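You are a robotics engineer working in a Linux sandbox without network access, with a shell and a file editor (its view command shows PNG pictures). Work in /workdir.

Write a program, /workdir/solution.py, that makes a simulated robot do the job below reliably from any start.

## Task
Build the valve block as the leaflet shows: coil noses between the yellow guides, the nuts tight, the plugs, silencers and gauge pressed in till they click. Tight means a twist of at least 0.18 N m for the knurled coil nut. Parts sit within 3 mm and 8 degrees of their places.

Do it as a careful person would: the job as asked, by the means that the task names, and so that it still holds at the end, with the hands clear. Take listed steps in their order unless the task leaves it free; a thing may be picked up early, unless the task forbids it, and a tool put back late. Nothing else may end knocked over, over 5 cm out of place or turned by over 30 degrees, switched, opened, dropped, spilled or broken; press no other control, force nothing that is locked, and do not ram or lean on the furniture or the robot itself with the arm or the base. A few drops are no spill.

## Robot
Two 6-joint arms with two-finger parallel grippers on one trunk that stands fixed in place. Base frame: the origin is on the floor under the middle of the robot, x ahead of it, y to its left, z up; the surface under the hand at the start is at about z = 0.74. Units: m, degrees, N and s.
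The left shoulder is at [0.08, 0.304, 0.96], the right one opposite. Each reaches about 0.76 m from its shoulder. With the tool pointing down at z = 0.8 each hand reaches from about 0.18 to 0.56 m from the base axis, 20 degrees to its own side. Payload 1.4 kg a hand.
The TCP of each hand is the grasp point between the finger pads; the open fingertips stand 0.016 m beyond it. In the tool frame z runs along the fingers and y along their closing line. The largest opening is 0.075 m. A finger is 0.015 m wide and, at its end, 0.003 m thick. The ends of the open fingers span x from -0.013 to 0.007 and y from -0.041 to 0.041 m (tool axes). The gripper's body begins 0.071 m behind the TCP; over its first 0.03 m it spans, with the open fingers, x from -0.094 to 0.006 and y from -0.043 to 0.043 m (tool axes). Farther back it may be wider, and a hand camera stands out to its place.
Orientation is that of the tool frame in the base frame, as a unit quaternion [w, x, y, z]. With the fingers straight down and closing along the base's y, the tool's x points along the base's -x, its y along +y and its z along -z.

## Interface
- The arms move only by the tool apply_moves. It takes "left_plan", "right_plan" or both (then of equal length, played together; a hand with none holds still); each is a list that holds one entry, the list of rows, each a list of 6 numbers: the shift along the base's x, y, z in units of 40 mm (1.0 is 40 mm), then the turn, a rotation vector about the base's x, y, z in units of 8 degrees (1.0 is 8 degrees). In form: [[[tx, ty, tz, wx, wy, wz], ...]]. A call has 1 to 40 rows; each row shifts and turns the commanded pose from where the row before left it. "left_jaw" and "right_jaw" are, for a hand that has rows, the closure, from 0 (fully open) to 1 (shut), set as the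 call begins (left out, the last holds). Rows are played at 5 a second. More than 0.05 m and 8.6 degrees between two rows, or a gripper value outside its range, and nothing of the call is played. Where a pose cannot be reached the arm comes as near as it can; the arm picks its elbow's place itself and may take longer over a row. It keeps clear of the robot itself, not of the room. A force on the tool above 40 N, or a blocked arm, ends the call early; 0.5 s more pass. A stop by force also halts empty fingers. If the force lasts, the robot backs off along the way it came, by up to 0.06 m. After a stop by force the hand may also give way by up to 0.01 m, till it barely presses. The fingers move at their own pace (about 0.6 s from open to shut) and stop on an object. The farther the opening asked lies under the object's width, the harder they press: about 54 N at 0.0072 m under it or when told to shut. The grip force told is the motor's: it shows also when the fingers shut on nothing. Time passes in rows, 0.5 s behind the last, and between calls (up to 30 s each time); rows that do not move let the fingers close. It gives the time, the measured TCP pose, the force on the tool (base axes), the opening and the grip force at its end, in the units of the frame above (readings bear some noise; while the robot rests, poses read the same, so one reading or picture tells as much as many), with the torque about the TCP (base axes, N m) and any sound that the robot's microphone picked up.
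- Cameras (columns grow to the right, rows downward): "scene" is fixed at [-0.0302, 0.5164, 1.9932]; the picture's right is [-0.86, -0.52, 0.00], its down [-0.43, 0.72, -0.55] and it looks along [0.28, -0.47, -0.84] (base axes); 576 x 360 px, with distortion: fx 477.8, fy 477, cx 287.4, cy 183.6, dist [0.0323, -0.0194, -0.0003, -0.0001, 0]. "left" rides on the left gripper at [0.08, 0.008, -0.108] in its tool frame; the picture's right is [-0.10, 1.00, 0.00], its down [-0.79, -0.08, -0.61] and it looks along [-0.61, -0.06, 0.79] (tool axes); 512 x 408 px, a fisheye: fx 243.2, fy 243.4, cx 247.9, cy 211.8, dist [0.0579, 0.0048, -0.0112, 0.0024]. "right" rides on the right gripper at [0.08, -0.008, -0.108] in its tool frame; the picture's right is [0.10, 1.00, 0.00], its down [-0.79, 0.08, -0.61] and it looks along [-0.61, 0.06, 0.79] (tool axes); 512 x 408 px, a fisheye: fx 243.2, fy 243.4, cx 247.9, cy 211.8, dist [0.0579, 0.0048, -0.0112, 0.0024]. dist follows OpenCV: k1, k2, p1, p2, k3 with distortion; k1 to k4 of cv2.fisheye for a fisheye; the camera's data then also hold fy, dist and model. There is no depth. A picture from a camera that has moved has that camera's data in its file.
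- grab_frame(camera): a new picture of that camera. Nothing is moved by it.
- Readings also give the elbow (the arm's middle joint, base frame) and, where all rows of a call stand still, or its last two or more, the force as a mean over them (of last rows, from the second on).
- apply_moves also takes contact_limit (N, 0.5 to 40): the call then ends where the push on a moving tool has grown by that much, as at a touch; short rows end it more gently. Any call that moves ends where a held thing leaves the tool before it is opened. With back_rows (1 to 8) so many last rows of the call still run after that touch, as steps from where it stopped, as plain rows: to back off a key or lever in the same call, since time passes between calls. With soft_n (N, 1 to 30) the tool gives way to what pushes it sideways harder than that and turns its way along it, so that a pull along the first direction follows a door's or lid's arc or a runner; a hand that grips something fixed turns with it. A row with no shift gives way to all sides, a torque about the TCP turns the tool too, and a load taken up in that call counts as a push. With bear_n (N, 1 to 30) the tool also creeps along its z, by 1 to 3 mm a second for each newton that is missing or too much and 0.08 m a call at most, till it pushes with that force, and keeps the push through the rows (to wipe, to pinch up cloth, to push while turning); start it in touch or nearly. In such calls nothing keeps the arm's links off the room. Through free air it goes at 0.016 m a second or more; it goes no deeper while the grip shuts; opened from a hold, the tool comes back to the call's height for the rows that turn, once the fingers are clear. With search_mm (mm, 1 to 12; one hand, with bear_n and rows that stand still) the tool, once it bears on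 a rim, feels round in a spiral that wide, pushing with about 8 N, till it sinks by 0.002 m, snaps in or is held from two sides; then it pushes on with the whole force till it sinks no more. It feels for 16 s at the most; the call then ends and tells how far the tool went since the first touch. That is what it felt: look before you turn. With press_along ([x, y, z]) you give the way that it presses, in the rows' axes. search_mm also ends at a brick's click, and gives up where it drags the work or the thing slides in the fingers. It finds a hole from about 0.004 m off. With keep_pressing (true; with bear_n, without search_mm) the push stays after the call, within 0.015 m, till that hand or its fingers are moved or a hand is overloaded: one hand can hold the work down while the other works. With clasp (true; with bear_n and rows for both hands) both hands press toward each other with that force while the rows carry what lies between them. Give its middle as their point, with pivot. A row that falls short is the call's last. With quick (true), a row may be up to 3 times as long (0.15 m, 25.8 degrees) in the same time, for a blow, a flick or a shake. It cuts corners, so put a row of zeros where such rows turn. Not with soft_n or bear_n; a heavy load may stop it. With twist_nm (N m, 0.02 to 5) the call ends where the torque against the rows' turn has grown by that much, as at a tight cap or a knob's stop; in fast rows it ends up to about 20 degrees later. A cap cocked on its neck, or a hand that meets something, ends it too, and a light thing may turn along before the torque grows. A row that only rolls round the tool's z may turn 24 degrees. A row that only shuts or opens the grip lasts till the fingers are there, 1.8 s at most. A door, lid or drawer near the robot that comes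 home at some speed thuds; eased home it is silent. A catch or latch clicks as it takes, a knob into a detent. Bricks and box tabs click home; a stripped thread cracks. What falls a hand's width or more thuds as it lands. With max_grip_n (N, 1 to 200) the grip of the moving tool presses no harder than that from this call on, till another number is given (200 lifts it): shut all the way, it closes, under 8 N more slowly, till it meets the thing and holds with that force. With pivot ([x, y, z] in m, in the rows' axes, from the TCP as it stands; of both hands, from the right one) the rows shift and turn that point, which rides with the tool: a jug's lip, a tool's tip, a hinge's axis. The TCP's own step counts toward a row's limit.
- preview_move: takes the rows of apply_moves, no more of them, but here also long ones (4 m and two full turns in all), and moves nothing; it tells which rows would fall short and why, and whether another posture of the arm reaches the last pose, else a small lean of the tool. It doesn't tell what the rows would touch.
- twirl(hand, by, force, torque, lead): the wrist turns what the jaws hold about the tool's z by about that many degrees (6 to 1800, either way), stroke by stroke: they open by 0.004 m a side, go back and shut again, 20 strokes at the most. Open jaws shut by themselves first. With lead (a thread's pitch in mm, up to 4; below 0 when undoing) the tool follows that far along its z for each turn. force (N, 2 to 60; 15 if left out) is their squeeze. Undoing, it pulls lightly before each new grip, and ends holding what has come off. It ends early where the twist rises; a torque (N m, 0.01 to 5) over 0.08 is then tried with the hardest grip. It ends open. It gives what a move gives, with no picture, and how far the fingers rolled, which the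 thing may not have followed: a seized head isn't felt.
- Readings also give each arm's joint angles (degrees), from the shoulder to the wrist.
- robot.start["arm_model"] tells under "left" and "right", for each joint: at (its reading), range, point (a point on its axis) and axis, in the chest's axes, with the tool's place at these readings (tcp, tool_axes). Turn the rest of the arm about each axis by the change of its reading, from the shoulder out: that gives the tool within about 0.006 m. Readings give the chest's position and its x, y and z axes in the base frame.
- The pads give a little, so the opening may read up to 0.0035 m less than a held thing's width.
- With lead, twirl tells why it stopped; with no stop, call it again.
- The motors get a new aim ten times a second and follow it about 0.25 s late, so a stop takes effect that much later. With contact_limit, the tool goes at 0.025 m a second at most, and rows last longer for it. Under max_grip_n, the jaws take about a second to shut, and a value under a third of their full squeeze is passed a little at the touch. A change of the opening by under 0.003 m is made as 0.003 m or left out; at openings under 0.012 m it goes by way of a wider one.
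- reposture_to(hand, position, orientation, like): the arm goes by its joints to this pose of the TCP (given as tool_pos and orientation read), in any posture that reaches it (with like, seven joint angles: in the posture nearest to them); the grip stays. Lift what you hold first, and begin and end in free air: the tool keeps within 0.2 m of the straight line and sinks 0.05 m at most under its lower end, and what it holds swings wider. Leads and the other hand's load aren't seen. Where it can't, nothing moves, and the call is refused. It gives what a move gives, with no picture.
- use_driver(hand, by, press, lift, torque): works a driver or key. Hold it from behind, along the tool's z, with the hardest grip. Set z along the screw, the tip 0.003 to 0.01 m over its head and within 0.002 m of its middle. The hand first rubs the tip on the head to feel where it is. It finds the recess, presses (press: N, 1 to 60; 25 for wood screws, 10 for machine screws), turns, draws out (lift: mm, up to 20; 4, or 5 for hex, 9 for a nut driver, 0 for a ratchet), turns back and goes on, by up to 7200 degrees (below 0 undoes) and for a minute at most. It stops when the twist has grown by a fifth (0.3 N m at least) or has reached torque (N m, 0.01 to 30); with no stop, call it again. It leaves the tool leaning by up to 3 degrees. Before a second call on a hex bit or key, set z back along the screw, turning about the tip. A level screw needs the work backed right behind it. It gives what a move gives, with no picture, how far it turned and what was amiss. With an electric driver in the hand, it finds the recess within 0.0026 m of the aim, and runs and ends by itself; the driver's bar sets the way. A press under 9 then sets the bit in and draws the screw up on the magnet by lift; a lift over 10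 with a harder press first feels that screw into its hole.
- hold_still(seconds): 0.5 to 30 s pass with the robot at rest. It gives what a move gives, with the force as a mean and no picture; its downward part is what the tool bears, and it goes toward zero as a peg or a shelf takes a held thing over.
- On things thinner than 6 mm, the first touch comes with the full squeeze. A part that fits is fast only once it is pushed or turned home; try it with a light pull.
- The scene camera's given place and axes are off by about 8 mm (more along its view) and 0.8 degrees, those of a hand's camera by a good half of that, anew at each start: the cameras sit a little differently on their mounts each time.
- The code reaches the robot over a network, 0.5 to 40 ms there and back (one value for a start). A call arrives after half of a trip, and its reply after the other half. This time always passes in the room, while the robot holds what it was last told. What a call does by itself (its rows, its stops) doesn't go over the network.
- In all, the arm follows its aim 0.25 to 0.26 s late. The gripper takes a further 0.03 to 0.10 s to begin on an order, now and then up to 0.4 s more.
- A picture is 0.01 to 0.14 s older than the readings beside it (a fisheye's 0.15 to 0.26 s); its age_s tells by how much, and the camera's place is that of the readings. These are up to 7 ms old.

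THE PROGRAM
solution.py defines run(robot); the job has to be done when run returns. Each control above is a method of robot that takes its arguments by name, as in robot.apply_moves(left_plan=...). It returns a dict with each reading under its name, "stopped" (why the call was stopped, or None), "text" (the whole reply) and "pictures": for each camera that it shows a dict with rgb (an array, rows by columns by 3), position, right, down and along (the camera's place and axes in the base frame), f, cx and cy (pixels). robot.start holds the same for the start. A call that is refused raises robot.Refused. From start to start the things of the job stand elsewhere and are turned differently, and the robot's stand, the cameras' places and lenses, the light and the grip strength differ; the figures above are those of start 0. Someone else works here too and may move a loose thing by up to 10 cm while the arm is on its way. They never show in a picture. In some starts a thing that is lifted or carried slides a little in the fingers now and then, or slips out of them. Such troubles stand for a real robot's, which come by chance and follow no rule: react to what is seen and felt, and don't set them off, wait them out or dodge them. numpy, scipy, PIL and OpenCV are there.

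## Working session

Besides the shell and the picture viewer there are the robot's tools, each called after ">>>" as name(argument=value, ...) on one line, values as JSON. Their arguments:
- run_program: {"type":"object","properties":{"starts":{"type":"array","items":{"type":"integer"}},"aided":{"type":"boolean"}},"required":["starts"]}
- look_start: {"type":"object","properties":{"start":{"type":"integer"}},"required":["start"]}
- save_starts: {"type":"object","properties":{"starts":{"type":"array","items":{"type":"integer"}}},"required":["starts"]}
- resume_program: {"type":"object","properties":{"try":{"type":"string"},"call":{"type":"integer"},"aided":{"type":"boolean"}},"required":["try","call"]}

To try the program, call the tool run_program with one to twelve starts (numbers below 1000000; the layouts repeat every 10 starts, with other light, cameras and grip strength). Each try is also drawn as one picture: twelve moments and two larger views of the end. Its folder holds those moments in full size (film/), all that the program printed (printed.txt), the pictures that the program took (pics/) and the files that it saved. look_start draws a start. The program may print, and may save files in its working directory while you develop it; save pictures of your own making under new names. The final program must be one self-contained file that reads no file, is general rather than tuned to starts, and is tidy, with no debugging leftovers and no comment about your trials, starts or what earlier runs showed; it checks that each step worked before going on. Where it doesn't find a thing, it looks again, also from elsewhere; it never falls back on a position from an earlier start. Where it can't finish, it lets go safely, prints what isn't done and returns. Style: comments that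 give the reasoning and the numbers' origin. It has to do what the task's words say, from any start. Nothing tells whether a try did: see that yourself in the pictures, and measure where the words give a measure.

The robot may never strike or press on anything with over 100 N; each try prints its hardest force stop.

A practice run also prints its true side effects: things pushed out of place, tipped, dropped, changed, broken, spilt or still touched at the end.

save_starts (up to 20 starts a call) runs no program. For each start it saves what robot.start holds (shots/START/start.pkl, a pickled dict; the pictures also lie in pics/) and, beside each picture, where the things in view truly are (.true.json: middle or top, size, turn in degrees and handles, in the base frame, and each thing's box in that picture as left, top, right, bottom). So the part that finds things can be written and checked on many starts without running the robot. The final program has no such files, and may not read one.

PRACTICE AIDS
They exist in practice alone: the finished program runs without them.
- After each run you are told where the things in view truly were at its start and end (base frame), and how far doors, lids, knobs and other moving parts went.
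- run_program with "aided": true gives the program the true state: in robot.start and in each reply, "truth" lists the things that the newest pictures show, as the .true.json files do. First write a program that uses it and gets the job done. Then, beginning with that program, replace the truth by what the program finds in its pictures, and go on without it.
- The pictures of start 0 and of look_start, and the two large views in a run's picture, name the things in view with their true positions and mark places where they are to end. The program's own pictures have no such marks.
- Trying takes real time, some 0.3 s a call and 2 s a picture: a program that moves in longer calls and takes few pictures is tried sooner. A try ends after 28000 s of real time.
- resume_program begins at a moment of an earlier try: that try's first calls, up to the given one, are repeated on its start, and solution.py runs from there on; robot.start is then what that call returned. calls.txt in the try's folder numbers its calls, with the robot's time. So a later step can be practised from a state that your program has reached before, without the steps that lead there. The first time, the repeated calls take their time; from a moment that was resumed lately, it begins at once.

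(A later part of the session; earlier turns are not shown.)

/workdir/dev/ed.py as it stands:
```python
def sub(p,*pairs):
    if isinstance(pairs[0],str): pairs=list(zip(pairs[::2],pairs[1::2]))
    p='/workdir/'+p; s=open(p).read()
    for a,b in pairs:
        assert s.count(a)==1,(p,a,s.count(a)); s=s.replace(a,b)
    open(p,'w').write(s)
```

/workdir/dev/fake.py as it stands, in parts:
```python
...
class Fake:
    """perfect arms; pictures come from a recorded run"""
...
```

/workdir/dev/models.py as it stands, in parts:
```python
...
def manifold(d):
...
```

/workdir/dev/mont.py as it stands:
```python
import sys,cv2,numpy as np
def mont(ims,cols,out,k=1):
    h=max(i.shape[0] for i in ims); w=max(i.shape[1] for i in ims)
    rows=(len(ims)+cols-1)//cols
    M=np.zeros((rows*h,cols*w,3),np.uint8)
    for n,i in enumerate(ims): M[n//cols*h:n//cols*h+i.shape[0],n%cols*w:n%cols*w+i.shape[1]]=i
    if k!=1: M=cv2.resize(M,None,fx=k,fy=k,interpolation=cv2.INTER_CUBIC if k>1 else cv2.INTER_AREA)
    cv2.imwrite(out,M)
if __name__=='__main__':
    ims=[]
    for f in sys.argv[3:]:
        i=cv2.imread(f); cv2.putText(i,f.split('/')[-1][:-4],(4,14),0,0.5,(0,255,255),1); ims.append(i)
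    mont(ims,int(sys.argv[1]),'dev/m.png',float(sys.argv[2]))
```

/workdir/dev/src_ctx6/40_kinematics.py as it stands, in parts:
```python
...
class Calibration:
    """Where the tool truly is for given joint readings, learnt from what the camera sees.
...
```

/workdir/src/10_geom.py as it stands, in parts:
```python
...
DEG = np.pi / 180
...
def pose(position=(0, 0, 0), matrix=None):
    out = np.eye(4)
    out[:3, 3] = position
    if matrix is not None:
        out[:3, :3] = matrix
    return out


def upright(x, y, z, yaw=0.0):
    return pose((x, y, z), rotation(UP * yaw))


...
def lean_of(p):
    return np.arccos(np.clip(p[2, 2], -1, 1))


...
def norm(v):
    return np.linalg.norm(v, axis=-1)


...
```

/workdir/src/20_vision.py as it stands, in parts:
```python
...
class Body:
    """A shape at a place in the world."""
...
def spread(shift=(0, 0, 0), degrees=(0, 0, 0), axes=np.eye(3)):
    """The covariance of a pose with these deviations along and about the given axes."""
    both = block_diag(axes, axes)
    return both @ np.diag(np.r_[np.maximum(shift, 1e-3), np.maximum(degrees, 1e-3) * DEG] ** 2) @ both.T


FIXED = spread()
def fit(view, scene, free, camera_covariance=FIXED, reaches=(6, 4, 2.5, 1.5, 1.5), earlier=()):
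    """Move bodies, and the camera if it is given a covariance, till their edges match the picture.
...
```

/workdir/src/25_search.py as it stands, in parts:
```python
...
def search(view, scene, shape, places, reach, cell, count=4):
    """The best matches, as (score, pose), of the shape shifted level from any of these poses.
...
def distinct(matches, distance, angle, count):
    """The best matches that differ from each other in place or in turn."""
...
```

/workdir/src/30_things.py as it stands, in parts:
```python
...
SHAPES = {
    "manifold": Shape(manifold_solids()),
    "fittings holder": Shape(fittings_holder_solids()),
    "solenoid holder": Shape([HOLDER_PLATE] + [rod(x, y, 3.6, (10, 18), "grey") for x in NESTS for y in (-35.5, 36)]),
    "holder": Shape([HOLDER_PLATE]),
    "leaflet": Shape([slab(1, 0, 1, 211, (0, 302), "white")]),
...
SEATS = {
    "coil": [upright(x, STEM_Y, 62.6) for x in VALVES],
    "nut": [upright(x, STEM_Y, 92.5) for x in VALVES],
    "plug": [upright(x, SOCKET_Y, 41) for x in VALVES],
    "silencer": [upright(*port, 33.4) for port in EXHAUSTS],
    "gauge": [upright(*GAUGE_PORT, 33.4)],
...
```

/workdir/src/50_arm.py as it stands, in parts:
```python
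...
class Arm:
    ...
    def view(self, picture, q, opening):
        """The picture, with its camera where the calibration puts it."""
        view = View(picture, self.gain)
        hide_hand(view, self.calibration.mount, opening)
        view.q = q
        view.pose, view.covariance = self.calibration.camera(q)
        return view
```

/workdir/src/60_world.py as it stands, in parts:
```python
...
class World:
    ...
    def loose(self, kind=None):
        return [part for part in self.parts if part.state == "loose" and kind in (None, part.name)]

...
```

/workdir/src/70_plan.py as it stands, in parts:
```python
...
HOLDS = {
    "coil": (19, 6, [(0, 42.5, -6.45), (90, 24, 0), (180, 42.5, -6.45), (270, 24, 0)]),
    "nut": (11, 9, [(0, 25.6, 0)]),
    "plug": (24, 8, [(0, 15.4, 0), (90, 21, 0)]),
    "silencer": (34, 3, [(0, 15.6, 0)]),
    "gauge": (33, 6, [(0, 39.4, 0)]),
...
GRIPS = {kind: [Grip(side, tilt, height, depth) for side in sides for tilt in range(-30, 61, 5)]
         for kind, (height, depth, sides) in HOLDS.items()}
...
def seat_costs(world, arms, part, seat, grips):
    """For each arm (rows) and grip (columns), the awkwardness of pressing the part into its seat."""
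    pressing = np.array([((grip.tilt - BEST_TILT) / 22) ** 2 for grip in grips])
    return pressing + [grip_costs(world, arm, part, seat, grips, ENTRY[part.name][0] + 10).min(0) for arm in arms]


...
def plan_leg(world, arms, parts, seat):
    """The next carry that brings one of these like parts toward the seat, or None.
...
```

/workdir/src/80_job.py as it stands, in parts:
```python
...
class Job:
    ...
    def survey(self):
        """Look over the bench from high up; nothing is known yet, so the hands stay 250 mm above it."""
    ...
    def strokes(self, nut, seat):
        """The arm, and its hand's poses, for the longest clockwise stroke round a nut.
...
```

```bash
cd /workdir; cat dev/log.py dev/x8.py dev/fake.py dev/t38.py dev/t39.py dev/t34.py dev/tr.sh dev/lg.sh dev/ed.py dev/build.py
```

```text
import pickle,time,traceback
np.set_printoptions(precision=1,suppress=True,linewidth=250)
WALL={}; T0=time.time(); LOGF=open('log.txt','w'); SNAPS=[]; CTX=dict(n=0,t=0,truth=None,seat=None,M=None,job=None)
NM={'fittings holder':'fittings holder','solenoid holder':'solenoid holder','indicator plug':'plug','silencer':'silencer','pressure gauge':'gauge','solenoid coil':'coil','knurled coil nut':'nut','valve manifold':'manifold'}
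HT=dict(plug=14,silencer=23,gauge=21,coil=15,nut=8)
def L(*a): print(f"[{CTX['n']} {CTX['t']:.0f}]",*a,file=LOGF,flush=True)
class Spy:
    def __init__(s,r): s._r=r; s.start=r.start; s.Refused=r.Refused; s.note(r.start)
    def note(s,r):
        for t in r.get('truth') or []:
            if t['name']=='valve manifold': CTX['M']=upright(*(np.array(t['centre'][:2])*1e3),740,t['yaw']*DEG)
    def __getattr__(s,k):
        f=getattr(s._r,k)
        def g(**kw):
            CTX['n']+=1; t0=time.time(); r=f(**kw); WALL[k]=WALL.get(k,np.zeros(2))+(1,time.time()-t0); CTX['t']=r.get('t',CTX['t']); CTX['last']=r
            if k=='grab_frame': CTX['truth']=r.get('truth')
            odd=[l for l in r['text'].split('\n') if not l.startswith(('t:','left_','right_','chest','left joints','right joints'))]
            if odd and k!='grab_frame': L('   TEXT',k,' | '.join(odd)[:300])
            return r
        return g
def short(x): return getattr(x,'side',None) or getattr(x,'name',None) or (x if isinstance(x,(str,int,float)) else x[:3,3].round() if getattr(x,'shape',0)==(4,4) else f'w{x.width} tilt{x.tilt:.0f}' if isinstance(x,Grip) else str(x) if isinstance(x,Exception) else '')
def wrap_method(cls,name,after=None):
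    f=getattr(cls,name)
    def g(s,*a,**k):
        if not after: L(name,*map(short,a))
        r=f(s,*a,**k)
        if after: after(s,r,*a)
        return r
    setattr(cls,name,g)
D6=np.array([1,1,1,1/DEG,1/DEG,1/DEG])
def rel(arm):
    if arm.held and CTX['seat'] is not None and norm(arm.held.position-CTX['seat'][:3,3])<70:
        x=inverse(CTX['seat'])@arm.held.pose; return f"foot {x[:3,3]} lean {x[:2,2]/DEG} yaw {wrap(yaw_of(x),PERIOD[arm.held.name] or 1e-9)/DEG:.1f}"
    return f'tool {arm.tool[:3,3]}'
def true_of(w,part):
    T=[t for t in CTX['truth'] or [] if NM.get(t['name'])==part.name]
    if not T or CTX['M'] is None: return ''
    C=CTX['M']@inverse(w.manifold.pose); off=np.array((0,-6.3*(part.name=='coil'),HT[part.name])); c=carry(C@part.pose,off)
    t=min(T,key=lambda t:norm(np.array(t['centre'])*1e3-c)); tc=np.array(t['centre'])*1e3
    s=f" ERR {(c-tc)@CTX['M'][:3,:3]} tilt {t['tilt']}"
    if CTX['seat'] is not None and norm(tc-carry(C@CTX['seat'],off))<70: s+=f" TRUE {carry(inverse(C@CTX['seat']),tc)-off} yaw {wrap(t['yaw']-yaw_of(CTX['M'])/DEG,360):.0f}"
    return s
def after_play(s,r,path,*a): CTX.setdefault('zs',[]).append(s.tool[2,3]); L('  play',s.side[0],len(path),rel(s),'F',s.force,'w',round(s.opening,1))
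FITS=[]; _fit=fit
def fit(view,scene,free,*a,**k):
    r=_fit(view,scene,free,*a,**k); FITS.append({b:(r[0][b],r[1][b]) for b in free}); return r
def after_look(w,r,arm,*a):
    v,seen=r if not a else (a[0][0],a[1])
    SNAPS.append(dict(n=CTX['n'],grip=arm.grip if arm.held else None,side=arm.side,rgb=cv2.imencode('.png',np.clip(v.rgb,0,255).astype(np.uint8))[1],lens=(v.focal,v.centre,v.dist),cam=v.pose,free=np.packbits(v.free),q=arm.q,opening=arm.opening,bodies=[(b.name,b.pose,b.state) for b in w.scene()],truth=CTX['truth'],mount=arm.calibration.mount,tool=arm.tool,M=CTX['M'],seat=CTX['seat']))
    first=next((f for f in FITS if w.manifold in f),{}); part=arm.held or CTX.get('part')
    sh=max([f[part][0] for f in FITS if part in f]+[-1]); FITS.clear()
    L('  look',' '.join(f'{b.name[:2]}{s:.2f}/{c}' for b,(s,c) in first.items() if c),'seen',len(seen),f'sh{sh:.2f}',rel(arm),true_of(w,part) if part else '','grip' if arm.held else '',as_six(arm.grip)[:3] if arm.held else '')
wrap_method(Arm,'play',after_play); wrap_method(World,'look',after_look); wrap_method(World,'look_closer',after_look)
for n in('press','feel_in'): wrap_method(Arm,n)
for n,f in list(vars(Job).items()):
    if callable(f) and n not in('__init__','nearest_arm','go','seat_costs','measure','note','turn_nut','persist'): wrap_method(Job,n)
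wrap_method(Job,'measure',lambda s,r,part,seat:(L('MEASURE',part.name,f'{r:.1f} sh {max(f[part][0] for f in FITS if part in f):.2f}',true_of(s.world,part)),FITS.clear()))
wrap_method(Job,'turn_nut',lambda s,r,arm,seat,tool,angles,sq,tq:L('TURN',angles[-1],sq,tq,r if r is None else round(r,1)))
_hf=Arm.holds_fast
def holds_fast(s):
    z=s.tool[2,3]; CTX['zs']=[]; r=_hf(s); L('PULL',r,f"{CTX['zs'][0]-z:.1f}",rel(s)); return r
Arm.holds_fast=holds_fast
def _pre(name,fn):
    f=getattr(Job,name)
    def g(s,*a): fn(s,*a); return f(s,*a)
    setattr(Job,name,g)
_pre('fit_part',lambda s,k,seat:CTX.update(seat=seat)); _pre('take',lambda s,a,p,*r:CTX.update(part=p))
Job.note=lambda s,t:L('TROUBLE',t)
def dump(job=None):
    L('WALL',round(time.time()-T0),WALL,'cpu',time.process_time())
    pickle.dump(SNAPS,open('snaps.pkl','wb'))
_run=run; _init=Job.__init__
def _keep(s,r): CTX['job']=s; _init(s,r)
Job.__init__=_keep
def run(robot):
    try: _run(Spy(robot))
    except Exception: L(traceback.format_exc()); print(traceback.format_exc()[-300:])
    n=sum(p.state=='home' for p in CTX['job'].world.parts); L('DONE',n); print('home',n); dump()
from lib import *
import json
class Out(Exception): pass
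class Fake:
    """perfect arms; pictures come from a recorded run"""
    class Refused(Exception): pass
    def __init__(s,run):
        n=int(run.split('start')[1]); s.start=pickle.load(open(f'/workdir/shots/{n}/start.pkl','rb')); s.P=[]
        s.cmd={k:read(s.start,k) for k in SH}; s.mount={k:inverse(s.cmd[k])@View(s.start['pictures'][k]).pose for k in SH}; s.w={k:.075 for k in SH}
        for f in sorted(glob.glob(f'/workdir/runs/{run}/pics/*.json')):
            b=os.path.basename(f)
            if b.startswith('000') or 'true' in b: continue
            s.P.append((b[4:-5],f))
        s.at=dict(s.cmd)
    def pic(s,f):
        p=json.load(open(f)); p['rgb']=cv2.imread(f[:-4]+'png')[:,:,::-1].copy(); return p
    def reply(s):
        r=dict(text='',stopped=None)
        for k in SH:
            t=s.cmd[k]
            if s.P and s.P[0][0]==k:
                u=View(s.pic(s.P[0][1])).pose@inverse(s.mount[k]); s.gap=norm(difference(u,t)[:3]); t=u
            x,y,z,w=Rotation.from_matrix(t[:3,:3]).as_quat()
            r|={k+'_orientation':[w,x,y,z],k+'_tool_pos':t[:3,3]/1e3,k+'_width':s.w[k],k+'_wrist_force':[0,0,0],k+'_joint angles':[0]*7,k+'_moment':[0,0,0]}
        return r
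    def apply_moves(s,**k):
        for side in SH:
            for row in k.get(side+'_plan',[[]])[0]: s.cmd[side]=moved(s.cmd[side],np.array(row)*np.repeat([40,8*DEG],3))
            if side+'_jaw' in k: s.w[side]=.075*(1-k[side+'_jaw'])
        return s.reply()
    def reposture_to(s,**k):
        r=s.reply()
        for side in SH: r[side+'_orientation'],r[side+'_tool_pos']=s.start[side+'_orientation'],s.start[side+'_tool_pos']
        return r
    def grab_frame(s,camera):
        if not s.P or s.P[0][0]!=camera: raise Out
        return dict(pictures={camera:s.pic(s.P.pop(0)[1])})
def started(run):
    j=Job(Fake(run)); j.survey(); j.take_stock(); return j
from fake import *
ims=[]
for run in sys.argv[1:]:
    try: j=started(run)
    except Out: print(run,'out of pictures'); continue
    w=j.world; sp=free_spots(w,j.arms); print(run,[h.name for h in w.holders],len(w.parts),'sides',w.bench_sides(),'spots',[tuple(s[:2,3]) for s in sp])
    for a in j.arms: a.robot=None
    pickle.dump((w.bare,[(b.name,b.pose,b.state) for b in w.scene()],[(a.side,a.shoulder,a.calibration.__dict__) for a in j.arms]),open(f'/tmp/w{run[-2:]}.pkl','wb'))
    im=np.repeat(w.bare[...,None]*np.uint8(200),3,2)
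    for b in w.scene(): im[b.shape.clearance(carry(inverse(b.pose),MAP.reshape(-1,3)+5*UP)).reshape(MAP.shape[:2])<3]=(0,0,255)
    cv2.imwrite(f'/tmp/bare{run[-2:]}.png',cv2.resize(im[::-1,::-1],None,fx=3,fy=3,interpolation=0))
from fake import *
import lib
def show(w): return ' '.join(f'{b.name[:4]}{b.position[:2].round()}' for b in w.holders)
_bf=World.best_fit
def bf(s,view,body,matches,cov,enough):
    out=[]; p0=body.pose
    for wt,pl in matches:
        body.pose=pl; sh,c,_=lib.fit(view,s.scene(body)+[body],{body:cov(body)},reaches=(4,3,2,1.5)); out.append(f'{body.position[:2].round()} w{wt:.0f} {sh[body]:.2f}/{c[body]}')
    body.pose=p0; r=_bf(s,view,body,matches,cov,enough)
    if not r or 'holder' in body.name: print('   ',body.name,r,*out); s.bad=view
    return r
World.best_fit=bf
ims=[]
for run in sys.argv[1:]:
    j=Job(Fake(run)); w=j.world; print(run)
    try:
        j.survey(); print('surveyed',show(w)); j.arms[0].robot.P=j.arms[0].robot.P[:2]
        if '17' in run: w.holders.reverse()
        j.take_stock()
    except Out: print('OUT')
    ims.append(draw(w.bad,w.scene(),k=1))
mont(ims,3,'m.png')
from lib import *
import sys
MO=pickle.load(open('dev/mounts.pkl','rb'))
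class FA(Arm):
    def __init__(s,side,m): s.side=side; s.shoulder=SH[side]; s.mirror=1 if side=='right' else -1; s.calibration=Calibration(SH[side],m); s.held=None; s.gain=None; s.opening=75
SEATL=[(k,p) for k in SEATS for p in SEATS[k]]
for s in map(int,sys.argv[1:]):
    S=snaps(f'006_start{s}'); T=truth_bodies([t for e in S[:6] for t in e['truth'] or []]+[t for e in S[6:] for t in e['truth'] or []]); W=World()
    U=[]
    for b in T:
        if not any(u.name==b.name and norm(u.position-b.position)<8 for u in U): U.append(b)
    W.manifold=[b for b in U if b.name=='manifold'][0]; W.holders=[b for b in U if 'holder' in b.name]; W.parts=[b for b in U if b.name in HOLDS]
    W.bare[(MAP[...,0]>230)&(MAP[...,1]>W.manifold.position[1]-620)&(MAP[...,1]<W.manifold.position[1]+620)]=True
    arms=[FA(k,MO[s,k][1]) for k in SH]; t0=time.time(); out=[]
    J=Job.__new__(Job); J.world=W; J.arms=arms; J.working=None
    for kind,seat in SEATL:
        seat=W.manifold.pose@seat; probe=W.loose(kind)[0]
        sc=J.seat_costs(kind,seat)
        part,leg=min(((p,plan_leg(W,arms,p,seat,sc)) for p in W.loose(kind)),key=lambda e:e[1][0]); txt=kind[:2]+':'
        for k in range(3):
            c,a,g,st,goal=leg; txt+=f'{a.side[0]}{g.tilt/DEG:.0f}'+('w' if g.width>40 else '')+f'({c:.1f})'; part.pose=goal
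            if goal is seat: break
            leg=plan_leg(W,arms,part,seat,sc)
        if kind=='nut':
            try: a,t=J.strokes(part,seat); txt+=f'[{a.side[0]}{len(t)}@{np.arccos(-t[0][2,2])/DEG:.0f}]'
            except Trouble: txt+='[NONE]'
        part.state='home'; out.append(txt)
    print(s,' '.join(out),round(time.time()-t0))
#!/bin/bash
for d in /workdir/runs/$1_start*; do echo "== ${d##*/} $(grep -c '] take ' $d/log.txt) takes, $(grep -c feel_in $d/log.txt) feels, $(grep -c '] hunt' $d/log.txt) hunts, $(grep -c thud $d/log.txt) thuds $(grep -o 'WALL [0-9]*' $d/log.txt)"; grep -E "TROUBLE|Traceback" $d/log.txt | sed -E 's/TROUBLE //; s/; the commanded.*//' | cut -c1-110 | awk '{k=$0; sub(/^[^]]*\]/,"",k); if(k==p){n++}else{if(n)print "   x"n+1; print; n=0}; p=k} END{if(n)print "   x"n+1}'; done
#!/bin/bash
# lg.sh run from to [width]
awk -v a=$2 -v b=$3 '{n=substr($1,2)+0; if ($1 ~ /^\[/ && n>=a && n<=b) print}' /workdir/runs/$1/log.txt | sed -E 's/ +/ /g; s/\[ /[/g; s/ \]/]/g' | cut -c1-${4:-170}
def sub(p,*pairs):
    if isinstance(pairs[0],str): pairs=list(zip(pairs[::2],pairs[1::2]))
    p='/workdir/'+p; s=open(p).read()
    for a,b in pairs:
        assert s.count(a)==1,(p,a,s.count(a)); s=s.replace(a,b)
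    open(p,'w').write(s)
import sys,glob
src=''.join(open(f).read().rstrip()+'\n\n\n' for f in sorted(glob.glob('/workdir/src/*.py')))
extra=''.join(open('/workdir/dev/'+f).read()+'\n' for f in sys.argv[1:])
open('/workdir/solution.py','w').write((src+extra).rstrip()+'\n'); compile(src+extra,'s','exec'); print(len((src+extra).split('\n')),'lines')
```

```bash
cd /workdir/dev; cat lib.py; ls ../runs | tr '\n' ' ' | cut -c1-2000; cat t41.py; cat xb.py | head -40
```

```text
import sys,glob,pickle,time,os
sys.path.insert(0,'/workdir/dev')
for f in sorted(glob.glob('/workdir/src/*.py')): exec(compile(open(f).read(),f,'exec'))
from mont import mont
np.set_printoptions(precision=2,suppress=True,linewidth=200)
def draw(view,bodies,scene=None,k=2,crop=None):
    im=cv2.resize(np.clip(view.rgb,0,255).astype(np.uint8)[:,:,::-1],None,fx=k,fy=k,interpolation=cv2.INTER_CUBIC).copy()
    for b in bodies:
        l,a,st,_=visible_edges(view,b,scene or bodies)
        for p,s in zip(view.project(carry(b.pose,l)),st):
            q=(p+.5)*k-.5; cv2.circle(im,(int(q[0]*16),int(q[1]*16)),12,(0,0,255) if norm(s)>0 else (0,255,0),-1,cv2.LINE_AA,4)
    if crop: im=im[crop[1]*k:crop[3]*k,crop[0]*k:crop[2]*k]
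    return im
def snaps(run): return [e for e in pickle.load(open(f'/workdir/runs/{run}/out.pkl','rb')) if e['kind']=='snap']
def read(r,side):
    q=r[side+'_orientation']; return pose(1000*np.array(r[side+'_tool_pos']),Rotation.from_quat([*q[1:],q[0]]).as_matrix())
SH=dict(left=np.array([60,300,960.]),right=np.array([60,-300,960.]))
D6=np.array([1,1,1,1/DEG,1/DEG,1/DEG])
NM={'fittings holder':'fittings holder','solenoid holder':'solenoid holder','indicator plug':'plug','silencer':'silencer','pressure gauge':'gauge','solenoid coil':'coil','knurled coil nut':'nut','valve manifold':'manifold'}
def truth_bodies(things):
    out=[];seen=set()
    for t in things:
        k=(t['name'],tuple(t['centre']))
        if k in seen or t['name'] not in NM: continue
        seen.add(k); n=NM[t['name']]; p=upright(t['centre'][0]*1e3,t['centre'][1]*1e3,740 if 'holder' in n or n=='manifold' else 750,t['yaw']*DEG)
        if n=='coil': p=p@pose((0,6,0))
        out.append(Body(n,SHAPES[n],p))
    return out
002_start1 003_start0 004_start0 004_start10 004_start20 004_start30 005_start0 005_start10 005_start12 005_start2 006_start10 006_start11 006_start12 006_start13 006_start14 006_start15 006_start16 006_start17 006_start18 006_start19 007_start10 007_start12 008_start10 008_start18 009_start12 009_start16 010_start13 010_start15 010_start18 010_start19 011_start10 011_start12 011_start13 011_start15 011_start17 011_start18 012_start10 012_start13 012_start15 012_start17 013_start10 013_start11 013_start12 013_start13 013_start14 013_start15 013_start16 013_start17 013_start18 013_start19 014_start11 014_start14 014_start17 015_start11 015_start13 015_start17 015_start18 
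from lib import *
O=sum([pickle.load(open(f,'rb')) for f in glob.glob(f'../runs/{sys.argv[1]}_start*/out.pkl')],[])
for name in dict.fromkeys(o[0] for o in O):
    R=[o for o in O if o[0]==name]; e=np.array([[o[5][:2]@(np.cos(o[2][0]),np.sin(o[2][0])),o[5][:2]@(-np.sin(o[2][0]),np.cos(o[2][0])),o[5][2]] for o in R]); dq=np.array([o[4]-o[2] for o in R])/DEG
    print(f'{name:6s}',len(R),'mean',e.mean(0),'sd',e.std(0),'|xy| med/90',np.percentile(norm(e[:,:2]),[50,90]),'|z|',np.percentile(np.abs(e[:,2]),[50,90]),'dq sd',dq.std(0))
import pickle
DB=np.array([.16,.45,.55,.4,.3,.24])*DEG
def run(robot):
    rng=np.random.default_rng(int(abs(robot.start['left_tool_pos'][0])*1e4)); out=[]
    side=('left','right')[rng.integers(2)]
    arm=Arm(robot,side); n=0
    while n<7:
        p=np.array([rng.uniform(380,620),-arm.mirror*rng.uniform(-120,330),rng.uniform(870,885)])
        az=np.arctan2(*(p-arm.shoulder)[1::-1])+rng.uniform(-40,40)*DEG
        T=pose(p,hand_down(az,rng.uniform(0,45)*DEG)); q=joints_for(arm.shoulder,T)
        if np.minimum(q-JOINT_LOW,JOINT_HIGH-q).min()<6*DEG or q[2]>80*DEG: continue
        n+=1
        def rec(name): out.append((name,n,q,arm.aim,arm.q,difference(arm.reading,T),arm.joint_angles))
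        for name in('old','damp','ff','d1','d2','d3','d4'):
            a=joints_for(arm.shoulder,shifted(T,np.r_[rng.normal(size=2)*2,28])); arm.play([*joint_line(arm.aim,a),a])
            path=arm.line(T,step=7); s=np.array([1,1,-1,1,1,1])
            if name=='ff':
                d=DB*np.tanh((path[-1]-arm.q)/(.3*DEG))*.8; arm.play([*(path+d),q+d,q+d]); rec(name); arm.play([q]*2); rec('ff+'); continue
            arm.play([*path,q,q]); rec('glide')
            if name in('old','damp'):
                for k in range(3):
                    arm.play([q+np.clip(arm.aim-arm.q,-.8*DEG,.8*DEG)]*2 if name=='old' else [arm.aim+.7*(q-arm.q)]*4); rec(name+str(k))
                continue
            amp={'d1':np.linspace(1.5,.3,10),'d2':np.linspace(1.5,.3,8),'d3':np.linspace(2.5,.5,10),'d4':np.linspace(1.5,.5,14)}[name]
            rows=[q+(-1)**k*A*DB*s for k,A in enumerate(amp) for _ in range(2 if name=='d2' else 1)]
            arm.play([*rows,q]); rec(name)
    pickle.dump(out,open('out.pkl','wb'))
```

```bash
cd /workdir/dev; cat > t42.py <<'E'
from fake import *
import lib
def fm(self,view,around,yaws,reach):
    shape, camera = SHAPES["manifold"], view.pose; out=[]; res=None
    for _, place in distinct(search(view, [], shape, [around @ upright(0, 0, 0, a) for a in yaws], reach, 6), 30, 0.4, 6):
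        finer = search(view, [], shape, [place @ upright(0, 0, 0, a * DEG) for a in (-8, -4, 0, 4, 8)], 24, 3)
        body = Body("manifold", shape, finer[0][1]); t=[]
        for k in range(3):
            share, count, information = fit(view, [body], {body: FIXED}, spread([15] * 3, [4] * 3), (6, 5, 4, 3, 2, 1.5)); t.append(f'{share[body]:.2f}')
        out.append('/'.join(t)+f'({count[body]},{norm(body.position-camera[:3,3]):.0f})')
        if share[body] > 0.55 and count[body] > 300: res=body.pose, information; break
        view.pose = camera
    print('   ',*out); return res
World.find_manifold=fm
for run in sys.argv[1:]:
    j=Job(Fake(run)); print(run)
    try: j.survey()
    except Out: print('OUT')
E
export OMP_NUM_THREADS=1; (python3 t42.py 013_start1{0,1,2,3,4} > /tmp/a.txt & python3 t42.py 013_start1{5,6,7,8,9} > /tmp/b.txt; wait; cat /tmp/a.txt /tmp/b.txt)
```

```text
013_start10
    0.67/0.67/0.67(1493,486)
    0.65/0.66/0.66(697,644)
    0.77/0.79/0.79(1478,387)
    0.81/0.80/0.80(1617,403)
013_start11
    0.83/0.81/0.81(1612,403)
    0.75/0.75/0.75(1642,470)
    0.77/0.77/0.78(1632,451)
    0.69/0.72/0.73(1496,587)
013_start12
    0.75/0.76/0.76(1560,456)
    0.75/0.74/0.74(583,610)
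    0.76/0.77/0.77(1365,374)
    0.76/0.76/0.76(1595,405)
013_start13
    0.78/0.78/0.78(1554,415)
    0.74/0.75/0.75(1535,479)
    0.44/0.61/0.66(1517,493)
    0.56/0.60/0.62(1498,584)
013_start14
    0.69/0.73/0.74(1551,412)
    0.47/0.48/0.49(1602,536) 0.40/0.41/0.43(1377,526) 0.22/0.22/0.23(1387,572) 0.15/0.15/0.15(1247,667)
    0.78/0.79/0.80(1613,427)
    0.82/0.83/0.83(1492,523)
013_start15
    0.78/0.78/0.78(1619,420)
    0.73/0.74/0.75(1471,515)
    0.82/0.84/0.84(1447,452)
    0.76/0.76/0.76(1544,563)
013_start16
    0.63/0.68/0.72(1605,477)
    0.61/0.62/0.62(901,616)
    0.79/0.81/0.80(1356,385)
    0.78/0.78/0.77(1628,414)
013_start17
    0.80/0.81/0.82(1262,446)
    0.79/0.78/0.78(1108,490)
    0.59/0.70/0.72(1364,488)
    0.65/0.67/0.68(1408,635)
013_start18
    0.53/0.54/0.55(1586,508) 0.19/0.23/0.24(1433,509) 0.16/0.16/0.16(1344,560) 0.20/0.20/0.20(1523,576) 0.22/0.24/0.25(1422,515) 0.16/0.17/0.17(1351,560)
    0.52/0.52/0.52(568,640) 0.36/0.36/0.36(480,639) 0.31/0.31/0.30(466,634) 0.23/0.22/0.23(401,658) 0.23/0.23/0.22(509,687) 0.14/0.20/0.20(601,701)
    0.74/0.74/0.75(965,383)
    0.73/0.73/0.73(1436,382)
    0.40/0.38/0.39(1054,425) 0.34/0.34/0.36(816,419) 0.41/0.43/0.43(1088,434) 0.42/0.41/0.41(452,422)
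OUT
013_start19
    0.69/0.72/0.72(1575,465)
    0.41/0.44/0.49(1435,605) 0.19/0.20/0.22(1331,589) 0.27/0.26/0.26(1572,637) 0.26/0.30/0.29(139,703) 0.27/0.26/0.26(695,706)
    0.81/0.81/0.82(1424,391)
    0.78/0.78/0.78(1449,434)
```

```bash
cd /workdir/dev; sed -i 's/spread(\[15\] \* 3, \[4\] \* 3), (6, 5, 4, 3, 2, 1.5))/spread([120] * 3, [30] * 3), (6, 5, 4, 3, 2, 1.5))/' t42.py
export OMP_NUM_THREADS=1; (python3 t42.py 013_start1{0,1,2,3,4} > /tmp/a.txt & python3 t42.py 013_start1{5,6,7,8,9} > /tmp/b.txt; wait; cat /tmp/a.txt /tmp/b.txt)
```

```text
013_start10
    0.67/0.67/0.67(1494,486)
    0.65/0.65/0.65(703,643)
    0.79/0.79/0.79(1479,387)
    0.80/0.80/0.80(1619,403)
013_start11
    0.81/0.81/0.81(1612,403)
    0.75/0.75/0.75(1641,470)
    0.78/0.79/0.79(1634,451)
    0.73/0.73/0.73(1495,587)
013_start12
    0.76/0.77/0.76(1560,456)
    0.78/0.78/0.78(591,610)
    0.77/0.77/0.77(1363,374)
    0.76/0.76/0.76(1596,404)
013_start13
    0.78/0.78/0.78(1553,415)
    0.75/0.75/0.75(1533,479)
    0.75/0.75/0.75(1556,493)
    0.71/0.71/0.71(1507,595)
013_start14
    0.80/0.80/0.80(1542,412)
    0.76/0.76/0.76(1587,535)
    0.80/0.80/0.80(1615,427)
    0.83/0.83/0.83(1492,523)
013_start15
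    0.78/0.78/0.78(1622,420)
    0.76/0.76/0.76(1469,516)
    0.84/0.84/0.84(1446,452)
    0.76/0.76/0.76(1543,562)
013_start16
    0.75/0.75/0.75(1609,477)
    0.66/0.66/0.65(913,618)
    0.80/0.80/0.80(1356,385)
    0.77/0.78/0.78(1628,414)
013_start17
    0.81/0.81/0.82(1269,446)
    0.79/0.79/0.79(1106,490)
    0.74/0.74/0.74(1359,488)
    0.70/0.70/0.70(1408,632)
013_start18
    0.72/0.72/0.72(1542,508)
    0.68/0.68/0.68(536,660)
    0.75/0.75/0.75(964,383)
    0.74/0.74/0.74(1435,381)
013_start19
    0.75/0.75/0.75(1578,465)
    0.64/0.64/0.64(1443,609)
    0.82/0.82/0.82(1424,391)
    0.78/0.78/0.78(1449,434)
```

```bash
cd /workdir/dev; python3 - <<'E'
from ed import sub
sub('src/60_world.py','spread([15] * 3, [4] * 3), (6, 5, 4, 3, 2, 1.5))','spread([120] * 3, [30] * 3), (6, 5, 4, 3, 2, 1.5))')
E
export OMP_NUM_THREADS=1; sed -i 's/^mont(ims,3,.m.png.)/mont(ims,3,"m%d.png"%("13_start10" in sys.argv[1]))/' t39.py; (python3 t39.py 013_start1{0,1,2,3,4} > /tmp/a.txt 2>&1 & python3 t39.py 013_start1{5,6,7,8,9} > /tmp/b.txt 2>&1; wait; cat /tmp/a.txt /tmp/b.txt | cut -c1-210)
```

```text
013_start10
    holder True [521.  80.] w9 0.72/126 [527.  79.] w8 0.14/105 [522.  76.] w8 0.05/123 [527.  76.] w7 0.07/105 [516.  79.] w7 0.07/99
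    holder False
    holder False [352. 584.] w8 0.23/92 [400. 668.] w8 0.00/117 [412. 604.] w8 0.00/126 [344. 632.] w8 0.00/83 [355. 598.] w8 0.01/91
    holder True [ 510. -434.] w8 0.81/93 [ 501. -444.] w8 0.12/85 [ 517. -435.] w8 0.11/85 [ 496. -444.] w7 0.16/87 [ 490. -460.] w7 0.19/67
surveyed hold[521.  80.] hold[ 510. -434.]
    holder True [521.  78.] w8 0.84/99 [521.  78.] w8 0.84/99 [519.  78.] w7 0.07/97 [526.  80.] w7 0.06/105 [524.  78.] w7 0.07/105
    plug False
    silencer False [643. -46.] w344 0.19/93 [648.  -6.] w319 0.13/94
    gauge False [645. -46.] w588 0.07/127
    holder True [ 509. -432.] w8 0.83/103 [ 509. -432.] w8 0.84/103 [ 514. -427.] w7 0.06/100 [ 511. -431.] w7 0.10/105 [ 512. -426.] w6 0.07/102
013_start11
    holder True [ 467. -169.] w8 0.91/126 [598. 394.] w8 0.75/126 [ 464. -165.] w7 0.13/125 [601. 404.] w7 0.25/105 [ 466. -167.] w7 0.13/102
    holder True [598. 394.] w8 0.75/126 [601. 404.] w7 0.25/105 [605. 403.] w7 0.23/126 [604. 405.] w6 0.21/126 [601. 403.] w6 0.20/126
surveyed hold[ 467. -169.] hold[598. 394.]
    holder True [ 466. -170.] w8 0.74/105 [ 466. -170.] w8 0.75/105 [ 473. -171.] w7 0.13/102 [ 468. -167.] w7 0.12/102 [ 483. -182.] w6 0.11/98
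    coil False
    nut False
    holder True [598. 395.] w8 0.77/105 [598. 395.] w8 0.76/105 [602. 399.] w7 0.10/105 [600. 400.] w7 0.14/105 [595. 399.] w7 0.08/119
013_start12
    holder True [451. 212.] w9 0.66/90 [449. 219.] w8 0.12/88 [456. 214.] w8 0.12/123 [423. 213.] w7 0.11/72 [427. 216.] w7 0.16/76
    holder True [ 450. -293.] w7 0.59/59 [ 456. -292.] w6 0.18/56 [ 436. -292.] w6 0.11/53
surveyed hold[451. 212.] hold[ 450. -293.]
    holder True [451. 216.] w8 0.75/102 [451. 216.] w8 0.70/104 [450. 214.] w8 0.09/78 [458. 220.] w7 0.08/105 [446. 215.] w7 0.05/78
    plug False
    silencer False
    gauge False
    holder True [ 463. -373.] w8 0.61/120 [ 470. -368.] w6 0.09/92 [ 478. -376.] w6 0.10/101 [ 481. -382.] w6 0.04/99 [ 465. -376.] w6 0.04/96
    holder True [ 461. -374.] w8 0.68/99 [ 461. -374.] w8 0.63/99 [ 464. -369.] w6 0.06/94 [ 468. -383.] w6 0.06/99 [ 474. -374.] w6 0.07/101
013_start13
    holder True [ 510. -181.] w9 0.88/126 [562. 403.] w8 0.87/126 [ 511. -178.] w8 0.10/125 [ 514. -171.] w8 0.10/102 [559. 402.] w7 0.13/102
    holder True [562. 403.] w8 0.88/126 [559. 402.] w7 0.13/102 [557. 399.] w7 0.17/126 [562. 398.] w7 0.15/126 [561. 402.] w7 0.19/126
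surveyed hold[ 510. -181.] hold[562. 403.]
    holder True [ 509. -182.] w9 0.63/103 [ 509. -181.] w8 0.59/103 [ 516. -179.] w8 0.11/101 [ 509. -180.] w7 0.10/105 [ 503. -182.] w7 0.07/76
    coil False [ 543. -227.] w624 0.10/163 [ 543. -227.] w613 0.08/142 [ 544. -225.] w539 0.12/164 [ 549. -226.] w506 0.14/176
    nut False
    holder True [562. 402.] w9 0.86/105 [562. 402.] w8 0.82/105 [567. 401.] w8 0.12/105 [564. 399.] w8 0.07/123 [567. 402.] w7 0.08/105
013_start14
    holder True [456. 331.] w9 0.70/94 [ 575. -274.] w8 0.73/125 [425. 321.] w8 0.65/66 [446. 336.] w8 0.12/104 [448. 338.] w8 0.24/103
    holder True [456. 331.] w9 0.70/94 [425. 320.] w8 0.64/66 [446. 336.] w8 0.12/104 [448. 338.] w8 0.24/103 [425. 338.] w7 0.16/70
surveyed hold[ 575. -274.] hold[456. 331.]
    holder True [ 577. -278.] w8 0.73/105 [ 577. -278.] w8 0.73/105 [ 585. -279.] w8 0.12/103 [ 584. -276.] w7 0.11/102 [ 579. -276.] w7 0.03/99
    coil False
    nut False
    holder True [458. 325.] w9 0.84/98 [458. 325.] w8 0.85/98 [464. 321.] w8 0.09/102 [464. 320.] w7 0.05/75 [459. 317.] w7 0.06/102
    nut False
013_start15
    holder True [529. 315.] w8 0.57/126 [ 457. -277.] w8 0.70/126 [534. 322.] w8 0.14/105 [532. 324.] w7 0.13/125 [ 457. -277.] w7 0.10/126
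    holder True [529. 315.] w8 0.57/126 [534. 322.] w8 0.14/105 [532. 324.] w7 0.13/125 [526. 316.] w7 0.08/126 [536. 323.] w7 0.17/126
surveyed hold[ 457. -277.] hold[529. 315.]
    holder True [ 459. -279.] w8 0.73/105 [ 459. -279.] w8 0.70/105 [ 463. -278.] w7 0.09/102 [ 455. -280.] w7 0.08/102 [ 469. -291.] w6 0.06/97
    coil False
    nut False
    holder True [526. 313.] w8 0.74/105 [526. 313.] w8 0.76/105 [525. 317.] w7 0.05/78 [532. 311.] w7 0.08/103 [520. 309.] w7 0.06/78
013_start16
    holder True [586.  85.] w8 0.74/126 [582.  83.] w7 0.14/105 [593.  80.] w7 0.18/124 [588.  86.] w7 0.06/126 [588.  93.] w7 0.17/105
    holder False
    holder False [756. 612.] w7 0.07/109 [752. 615.] w7 0.08/110 [756. 616.] w7 0.04/99 [683. 618.] w7 0.06/125 [680. 614.] w7 0.10/126
    holder True [ 461. -425.] w8 0.76/90 [ 449. -427.] w8 0.12/83 [ 438. -401.] w7 0.72/69 [ 448. -432.] w7 0.12/67 [ 438. -400.] w7 0.70/70
surveyed hold[586.  85.] hold[ 461. -425.]
    holder True [584.  84.] w8 0.77/120 [584.  84.] w8 0.77/120 [580.  81.] w7 0.08/102 [580.  89.] w6 0.08/105 [579.  84.] w6 0.04/102
    plug False
    silencer False
    gauge False
    holder True [ 461. -424.] w8 0.73/102 [ 461. -424.] w8 0.71/103 [ 465. -418.] w7 0.08/100 [ 456. -420.] w7 0.06/105 [ 465. -424.] w7 0.06/77
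013_start17
    holder True [ 538. -155.] w8 0.91/122 [550. 412.] w8 0.88/126 [ 543. -160.] w8 0.17/124 [ 544. -160.] w8 0.11/96 [ 571. -144.] w7 0.65/110
    holder True [550. 412.] w8 0.88/126 [552. 409.] w7 0.13/102 [548. 416.] w7 0.21/112 [552. 416.] w6 0.07/120 [543. 418.] w6 0.19/109
surveyed hold[ 538. -155.] hold[550. 412.]
OUT
013_start18
    holder True [481.  76.] w9 0.72/123 [492.  74.] w8 0.12/102 [486.  67.] w8 0.14/96 [493.  77.] w7 0.17/96 [486.  70.] w7 0.09/96
    holder False
    holder False [464. 634.] w8 0.00/116 [432. 642.] w8 0.00/110 [456. 622.] w8 0.00/101 [443. 615.] w8 0.01/93 [460. 642.] w8 0.00/94
    holder True [ 400. -417.] w7 0.95/39 [ 427. -437.] w7 0.95/40 [ 404. -429.] w6 0.12/48 [ 396. -397.] w6 0.26/34 [ 413. -397.] w6 0.11/18
surveyed hold[481.  76.] hold[ 427. -437.]
    holder True [483.  79.] w8 0.81/78 [484.  79.] w8 0.81/78 [494.  82.] w7 0.12/97 [493.  72.] w7 0.13/95 [490.  83.] w7 0.10/105
    plug False
    silencer False
    gauge False
    holder True [ 427. -438.] w8 0.78/99 [ 427. -438.] w8 0.79/99 [ 428. -432.] w7 0.10/78 [ 424. -424.] w7 0.10/105 [ 400. -418.] w6 0.36/64
013_start19
    holder True [542. 153.] w9 0.78/126 [544. 154.] w8 0.12/123 [548. 153.] w8 0.13/105 [539. 145.] w7 0.07/123 [547. 158.] w7 0.13/105
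    holder False
    holder False [712. 710.] w7 0.06/126 [588. 695.] w7 0.17/126 [712. 711.] w7 0.09/126 [587. 703.] w7 0.02/126 [616. 716.] w7 0.14/126
    holder True [ 602. -391.] w8 0.88/125 [ 598. -396.] w7 0.11/126 [ 602. -391.] w7 0.17/126 [ 601. -393.] w7 0.11/105 [ 605. -397.] w7 0.09/126
surveyed hold[542. 153.] hold[ 602. -391.]
    holder True [541. 156.] w8 0.90/105 [541. 156.] w8 0.90/105 [541. 160.] w7 0.08/105 [548. 160.] w7 0.09/101 [532. 154.] w7 0.08/74
    plug False
    silencer False
    gauge False
    holder True [ 603. -392.] w8 0.66/103 [ 603. -392.] w8 0.65/104 [ 611. -388.] w7 0.11/103 [ 628. -368.] w7 0.39/98 [ 611. -382.] w7 0.10/105
```

```bash
cd /workdir/dev; export OMP_NUM_THREADS=1; (python3 t38.py 013_start1{0,1,2,3,4} > /tmp/a.txt 2>&1 & python3 t38.py 013_start1{5,6,7,8,9} > /tmp/b.txt 2>&1; wait; cat /tmp/a.txt /tmp/b.txt | sed 's/np.float64//g' | cut -c1-230); ls -la /tmp/w1*.pkl
```

```text
013_start10 ['solenoid holder', 'fittings holder'] 12 sides ((-850.0), (440.0)) spots [((280.0), (0.0)), ((390.0), (-10.0)), ((290.0), (110.0)), ((290.0), (-110.0))]
013_start11 ['fittings holder', 'solenoid holder'] 12 sides ((-560.0), (740.0)) spots [((290.0), (0.0)), ((280.0), (-110.0)), ((300.0), (110.0)), ((400.0), (-10.0))]
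013_start12 ['solenoid holder', 'fittings holder'] 12 sides ((-770.0), (550.0)) spots [((300.0), (0.0)), ((410.0), (-10.0)), ((290.0), (110.0)), ((520.0), (0.0))]
013_start13 ['fittings holder', 'solenoid holder'] 12 sides ((-570.0), (760.0)) spots [((280.0), (0.0)), ((390.0), (10.0)), ((290.0), (110.0)), ((290.0), (-110.0))]
013_start14 ['fittings holder', 'solenoid holder'] 12 sides ((-630.0), (680.0)) spots [((280.0), (0.0)), ((290.0), (110.0)), ((290.0), (-110.0)), ((390.0), (60.0))]
013_start15 ['fittings holder', 'solenoid holder'] 12 sides ((-650.0), (650.0)) spots [((280.0), (0.0)), ((290.0), (-110.0)), ((290.0), (110.0)), ((400.0), (120.0))]
013_start16 ['solenoid holder', 'fittings holder'] 12 sides ((-830.0), (470.0)) spots [((310.0), (0.0)), ((420.0), (10.0)), ((320.0), (110.0)), ((340.0), (220.0))]
013_start17 out of pictures
013_start18 ['solenoid holder', 'fittings holder'] 12 sides ((-860.0), (440.0)) spots [((290.0), (0.0)), ((390.0), (-50.0)), ((290.0), (130.0)), ((300.0), (-120.0))]
013_start19 ['solenoid holder', 'fittings holder'] 12 sides ((-760.0), (560.0)) spots [((310.0), (10.0)), ((320.0), (120.0)), ((420.0), (30.0)), ((300.0), (-100.0))]
-rw-r--r-- 1 agent agent 20610 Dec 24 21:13 /tmp/w10.pkl
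-rw-r--r-- 1 agent agent 20610 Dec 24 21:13 /tmp/w11.pkl
-rw-r--r-- 1 agent agent 20610 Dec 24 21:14 /tmp/w12.pkl
-rw-r--r-- 1 agent agent 20610 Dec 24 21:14 /tmp/w13.pkl
-rw-r--r-- 1 agent agent 20610 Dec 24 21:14 /tmp/w14.pkl
-rw-r--r-- 1 agent agent 20610 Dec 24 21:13 /tmp/w15.pkl
-rw-r--r-- 1 agent agent 20610 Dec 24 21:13 /tmp/w16.pkl
-rw-r--r-- 1 agent agent 20610 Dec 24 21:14 /tmp/w18.pkl
-rw-r--r-- 1 agent agent 20610 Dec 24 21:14 /tmp/w19.pkl
```

```bash
cd /workdir/dev; export OMP_NUM_THREADS=1; sed -i "/'17' in run/d" t39.py; python3 t39.py 013_start17 | cut -c1-200; ./lg.sh 013_start17 0 40 150 | grep -v play | head -20; ls ../runs/013_start17/pics | grep png | head -14
```

```text
013_start17
    holder True [ 538. -155.] w8 0.91/122 [550. 412.] w8 0.88/126 [ 543. -160.] w8 0.17/124 [ 544. -160.] w8 0.11/96 [ 571. -144.] w7 0.65/110
    holder True [550. 412.] w8 0.88/126 [552. 409.] w7 0.13/102 [548. 416.] w7 0.21/112 [552. 416.] w6 0.07/120 [543. 418.] w6 0.19/109
surveyed hold[ 538. -155.] hold[550. 412.]
    holder True [ 537. -155.] w8 0.84/102 [ 537. -155.] w8 0.84/102 [ 541. -159.] w7 0.09/105 [ 535. -159.] w7 0.08/98 [ 542. -153.] w7 0.07/99
    coil False
    nut False
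    gauge False
OUT
[2 2] survey
[12 24] take_stock
[12 24] look_at 230 0
[12 24] park left
[15 39] look ho0.80/102 ma0.73/1018 seen 0 sh-1.00 tool [530.8 -152.1 862.7] 
[15 39] look_at 230 45
[17 47] look fi0.62/406 ma0.58/96 seen 5 sh-1.00 tool [533. -159.7 860.8] 
[17 47] look_at 230 -45
[19 51] look fi0.73/416 ma0.76/703 seen 5 sh-1.00 tool [534.6 -145.7 866.5] 
[19 51] look_at 230 0
[19 51] park right
[22 63] look ho0.51/101 ma0.74/691 seen 0 sh-1.00 tool [543.2 401.9 871.5] 
[22 63] look_at 230 45
[24 75] look so0.59/143 ma0.98/46 seen 5 sh-1.00 tool [552.6 397.7 870.3] 
[24 75] build
[24 75] fit_part coil [656. 109. 803.]
[24 75] fetch coil [656. 109. 803.]
[24 75] take left coil w42.5 tilt40 [561. 343. 750.]
[26 79] look so0.67/113 seen 4 sh0.82 tool [551.7 342.9 851.3] ERR [-2.6 1.3 0.4] tilt 0 
[28 82] look co0.86/161 co0.90/107 nu0.78/69 nu0.67/76 so0.66/95 seen 4 sh0.86 tool [555.8 341.4 805.2] ERR [-2.3 1.5 0.5] tilt 0 
000_left.png
000_right.png
000_scene.png
005_left.png
007_right.png
010_left.png
014_right.png
019_right.png
022_right.png
024_right.png
028_left.png
031_left.png
033_left.png
036_left.png
```

View /workdir/dev/m0.png

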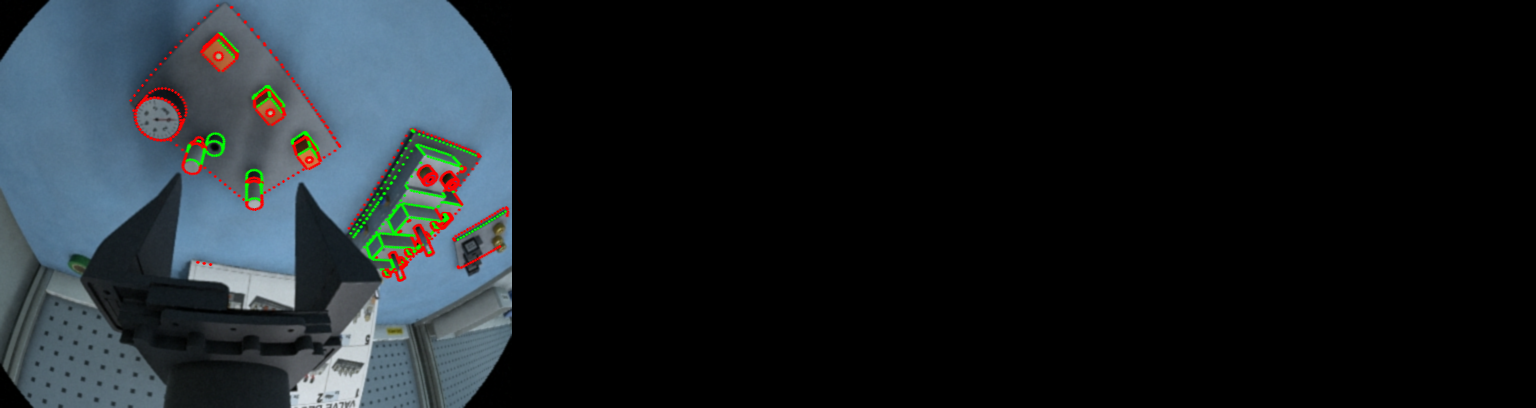

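```bash
cd /workdir/dev; cat > t43.py <<'E'
from lib import *
class FA(Arm):
    def __init__(s,side,sh,d): s.side=side; s.shoulder=sh; s.mirror=1 if side=='right' else -1; s.calibration=Calibration(sh,d['mount']); s.calibration.__dict__.update(d); s.held=None; s.gain=None; s.opening=75
def load(n):
    bare,B,A=pickle.load(open(f'/tmp/w{n}.pkl','rb')); W=World(); W.bare=bare
    U=[Body(n,SHAPES[n],p,st) for n,p,st in B]
    W.manifold=U[0]; W.leaflet=next((b for b in U if b.name=='leaflet'),None); W.holders=[b for b in U if 'holder' in b.name]; W.parts=[b for b in U if b.name in HOLDS]
    J=Job.__new__(Job); J.world=W; J.arms=[FA(*a) for a in A]; J.working=None
    return J
def legs(J,kind,seat):
    W=J.world; txt=kind[:2]+':'
    for k in range(5):
        plan=plan_leg(W,J.arms,W.loose(kind),seat)
        if plan is None: return txt+'NONE',None
        a,part,place,g,goal=plan; txt+=f'{a.side[0]}{g.tilt:.0f}'+('w' if g.width>40 else '')+('' if goal is seat else f'>({goal[0,3]:.0f},{goal[1,3]:.0f},{lean_of(goal)/DEG:.0f})'); part.pose=goal
        if goal is seat: break
    return txt,part
if __name__=='__main__':
  for s in sys.argv[1:]:
    J=load(s); W=J.world; t0=time.time(); out=[]; worst=0
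    for kind,seats in SEATS.items():
        seats=[W.manifold.pose@x for x in seats]; model=Body(kind,SHAPES[kind],np.eye(4))
        for seat in sorted(seats,key=lambda seat:-seat_costs(W,J.arms,model,seat,GRIPS[kind]).min()):
            t1=time.time(); txt,part=legs(J,kind,seat); worst=max(worst,time.time()-t1)
            if kind=='nut':
                try: a,t=J.strokes(part,seat); txt+=f'[{a.side[0]}{len(t)}@{np.arccos(-t[0][2,2])/DEG:.0f}]'
                except Trouble: txt+='[NONE]'
            part.state='home'; out.append(txt)
    print(s,' '.join(out),round(time.time()-t0),round(worst))
E
export OMP_NUM_THREADS=1; (python3 t43.py 10 11 12 13 14 > /tmp/a.txt 2>&1 & python3 t43.py 15 16 18 19 > /tmp/b.txt 2>&1; wait; cat /tmp/a.txt /tmp/b.txt)
```

```text
10 co:r35 co:r40 co:r50 nu:r-5[r32@10] nu:r-15[r33@15] nu:r-25[r30@0] pl:r10 pl:r10 pl:r5 si:r20 si:r20 ga:r15 15 2
11 co:l45>(300,110,0)l25 co:l45>(300,110,0)l15 co:l45>(300,110,0)l10 nu:l-5[l19@25] nu:l0[l29@10] nu:l0[l30@0] pl:l40 pl:l40 pl:r-5>(290,0,0)l20 si:l35 si:l45 ga:r25 19 3
12 co:r50 co:l50w co:l40w nu:r25[r31@0] nu:l-20[r33@15] nu:r30[r32@10] pl:r5 pl:r5 pl:r5 si:r20 si:r15 ga:r15 14 2
13 co:l30>(290,110,0)l25 co:l50>(390,10,0)l15 co:l50>(390,10,0)l15 nu:l-10[l18@30] nu:l-5[l29@10] nu:l0[l30@5] pl:r40 pl:l40 pl:r-5>(280,0,0)l25 si:l35 si:l50 ga:r25 18 3
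14 co:l45 co:l40 co:l50 nu:l40[r11@45] nu:l40[r15@40] nu:l-5>(280,0,0)r-5[r20@25] pl:r35 pl:r25 pl:r15 si:r25 si:r25 ga:r50>(280,0,0)l45 14 3
15 co:l45 co:l40 co:l35 nu:l45[l12@50] nu:l35[r13@40] nu:l30[r18@30] pl:r45 pl:r30 pl:r20 si:r5 si:r5 ga:r0>(280,0,0)l50 12 2
16 co:l20w>(310,0,0)r10 co:r50w co:l50 nu:r35[r31@5] nu:l30[r33@20] nu:r35[r32@10] pl:r10 pl:r5 pl:r5 si:r10 si:r5 ga:r15 24 4
18 co:r30 co:r30 co:r35 nu:r0[r33@15] nu:r0[r31@0] nu:r-5[r32@5] pl:r10 pl:r5 pl:r5 si:r5 si:r5 ga:r15 12 1
19 co:r40w co:l25>(310,10,0)r10 co:l25>(310,10,0)r10 nu:r30[r29@10] nu:l-5>(310,10,0)r0[r32@10] nu:l-5>(310,10,0)r0[r31@0] pl:r20 pl:r15 pl:r20 si:r30 si:r30 ga:r35 22 4
```

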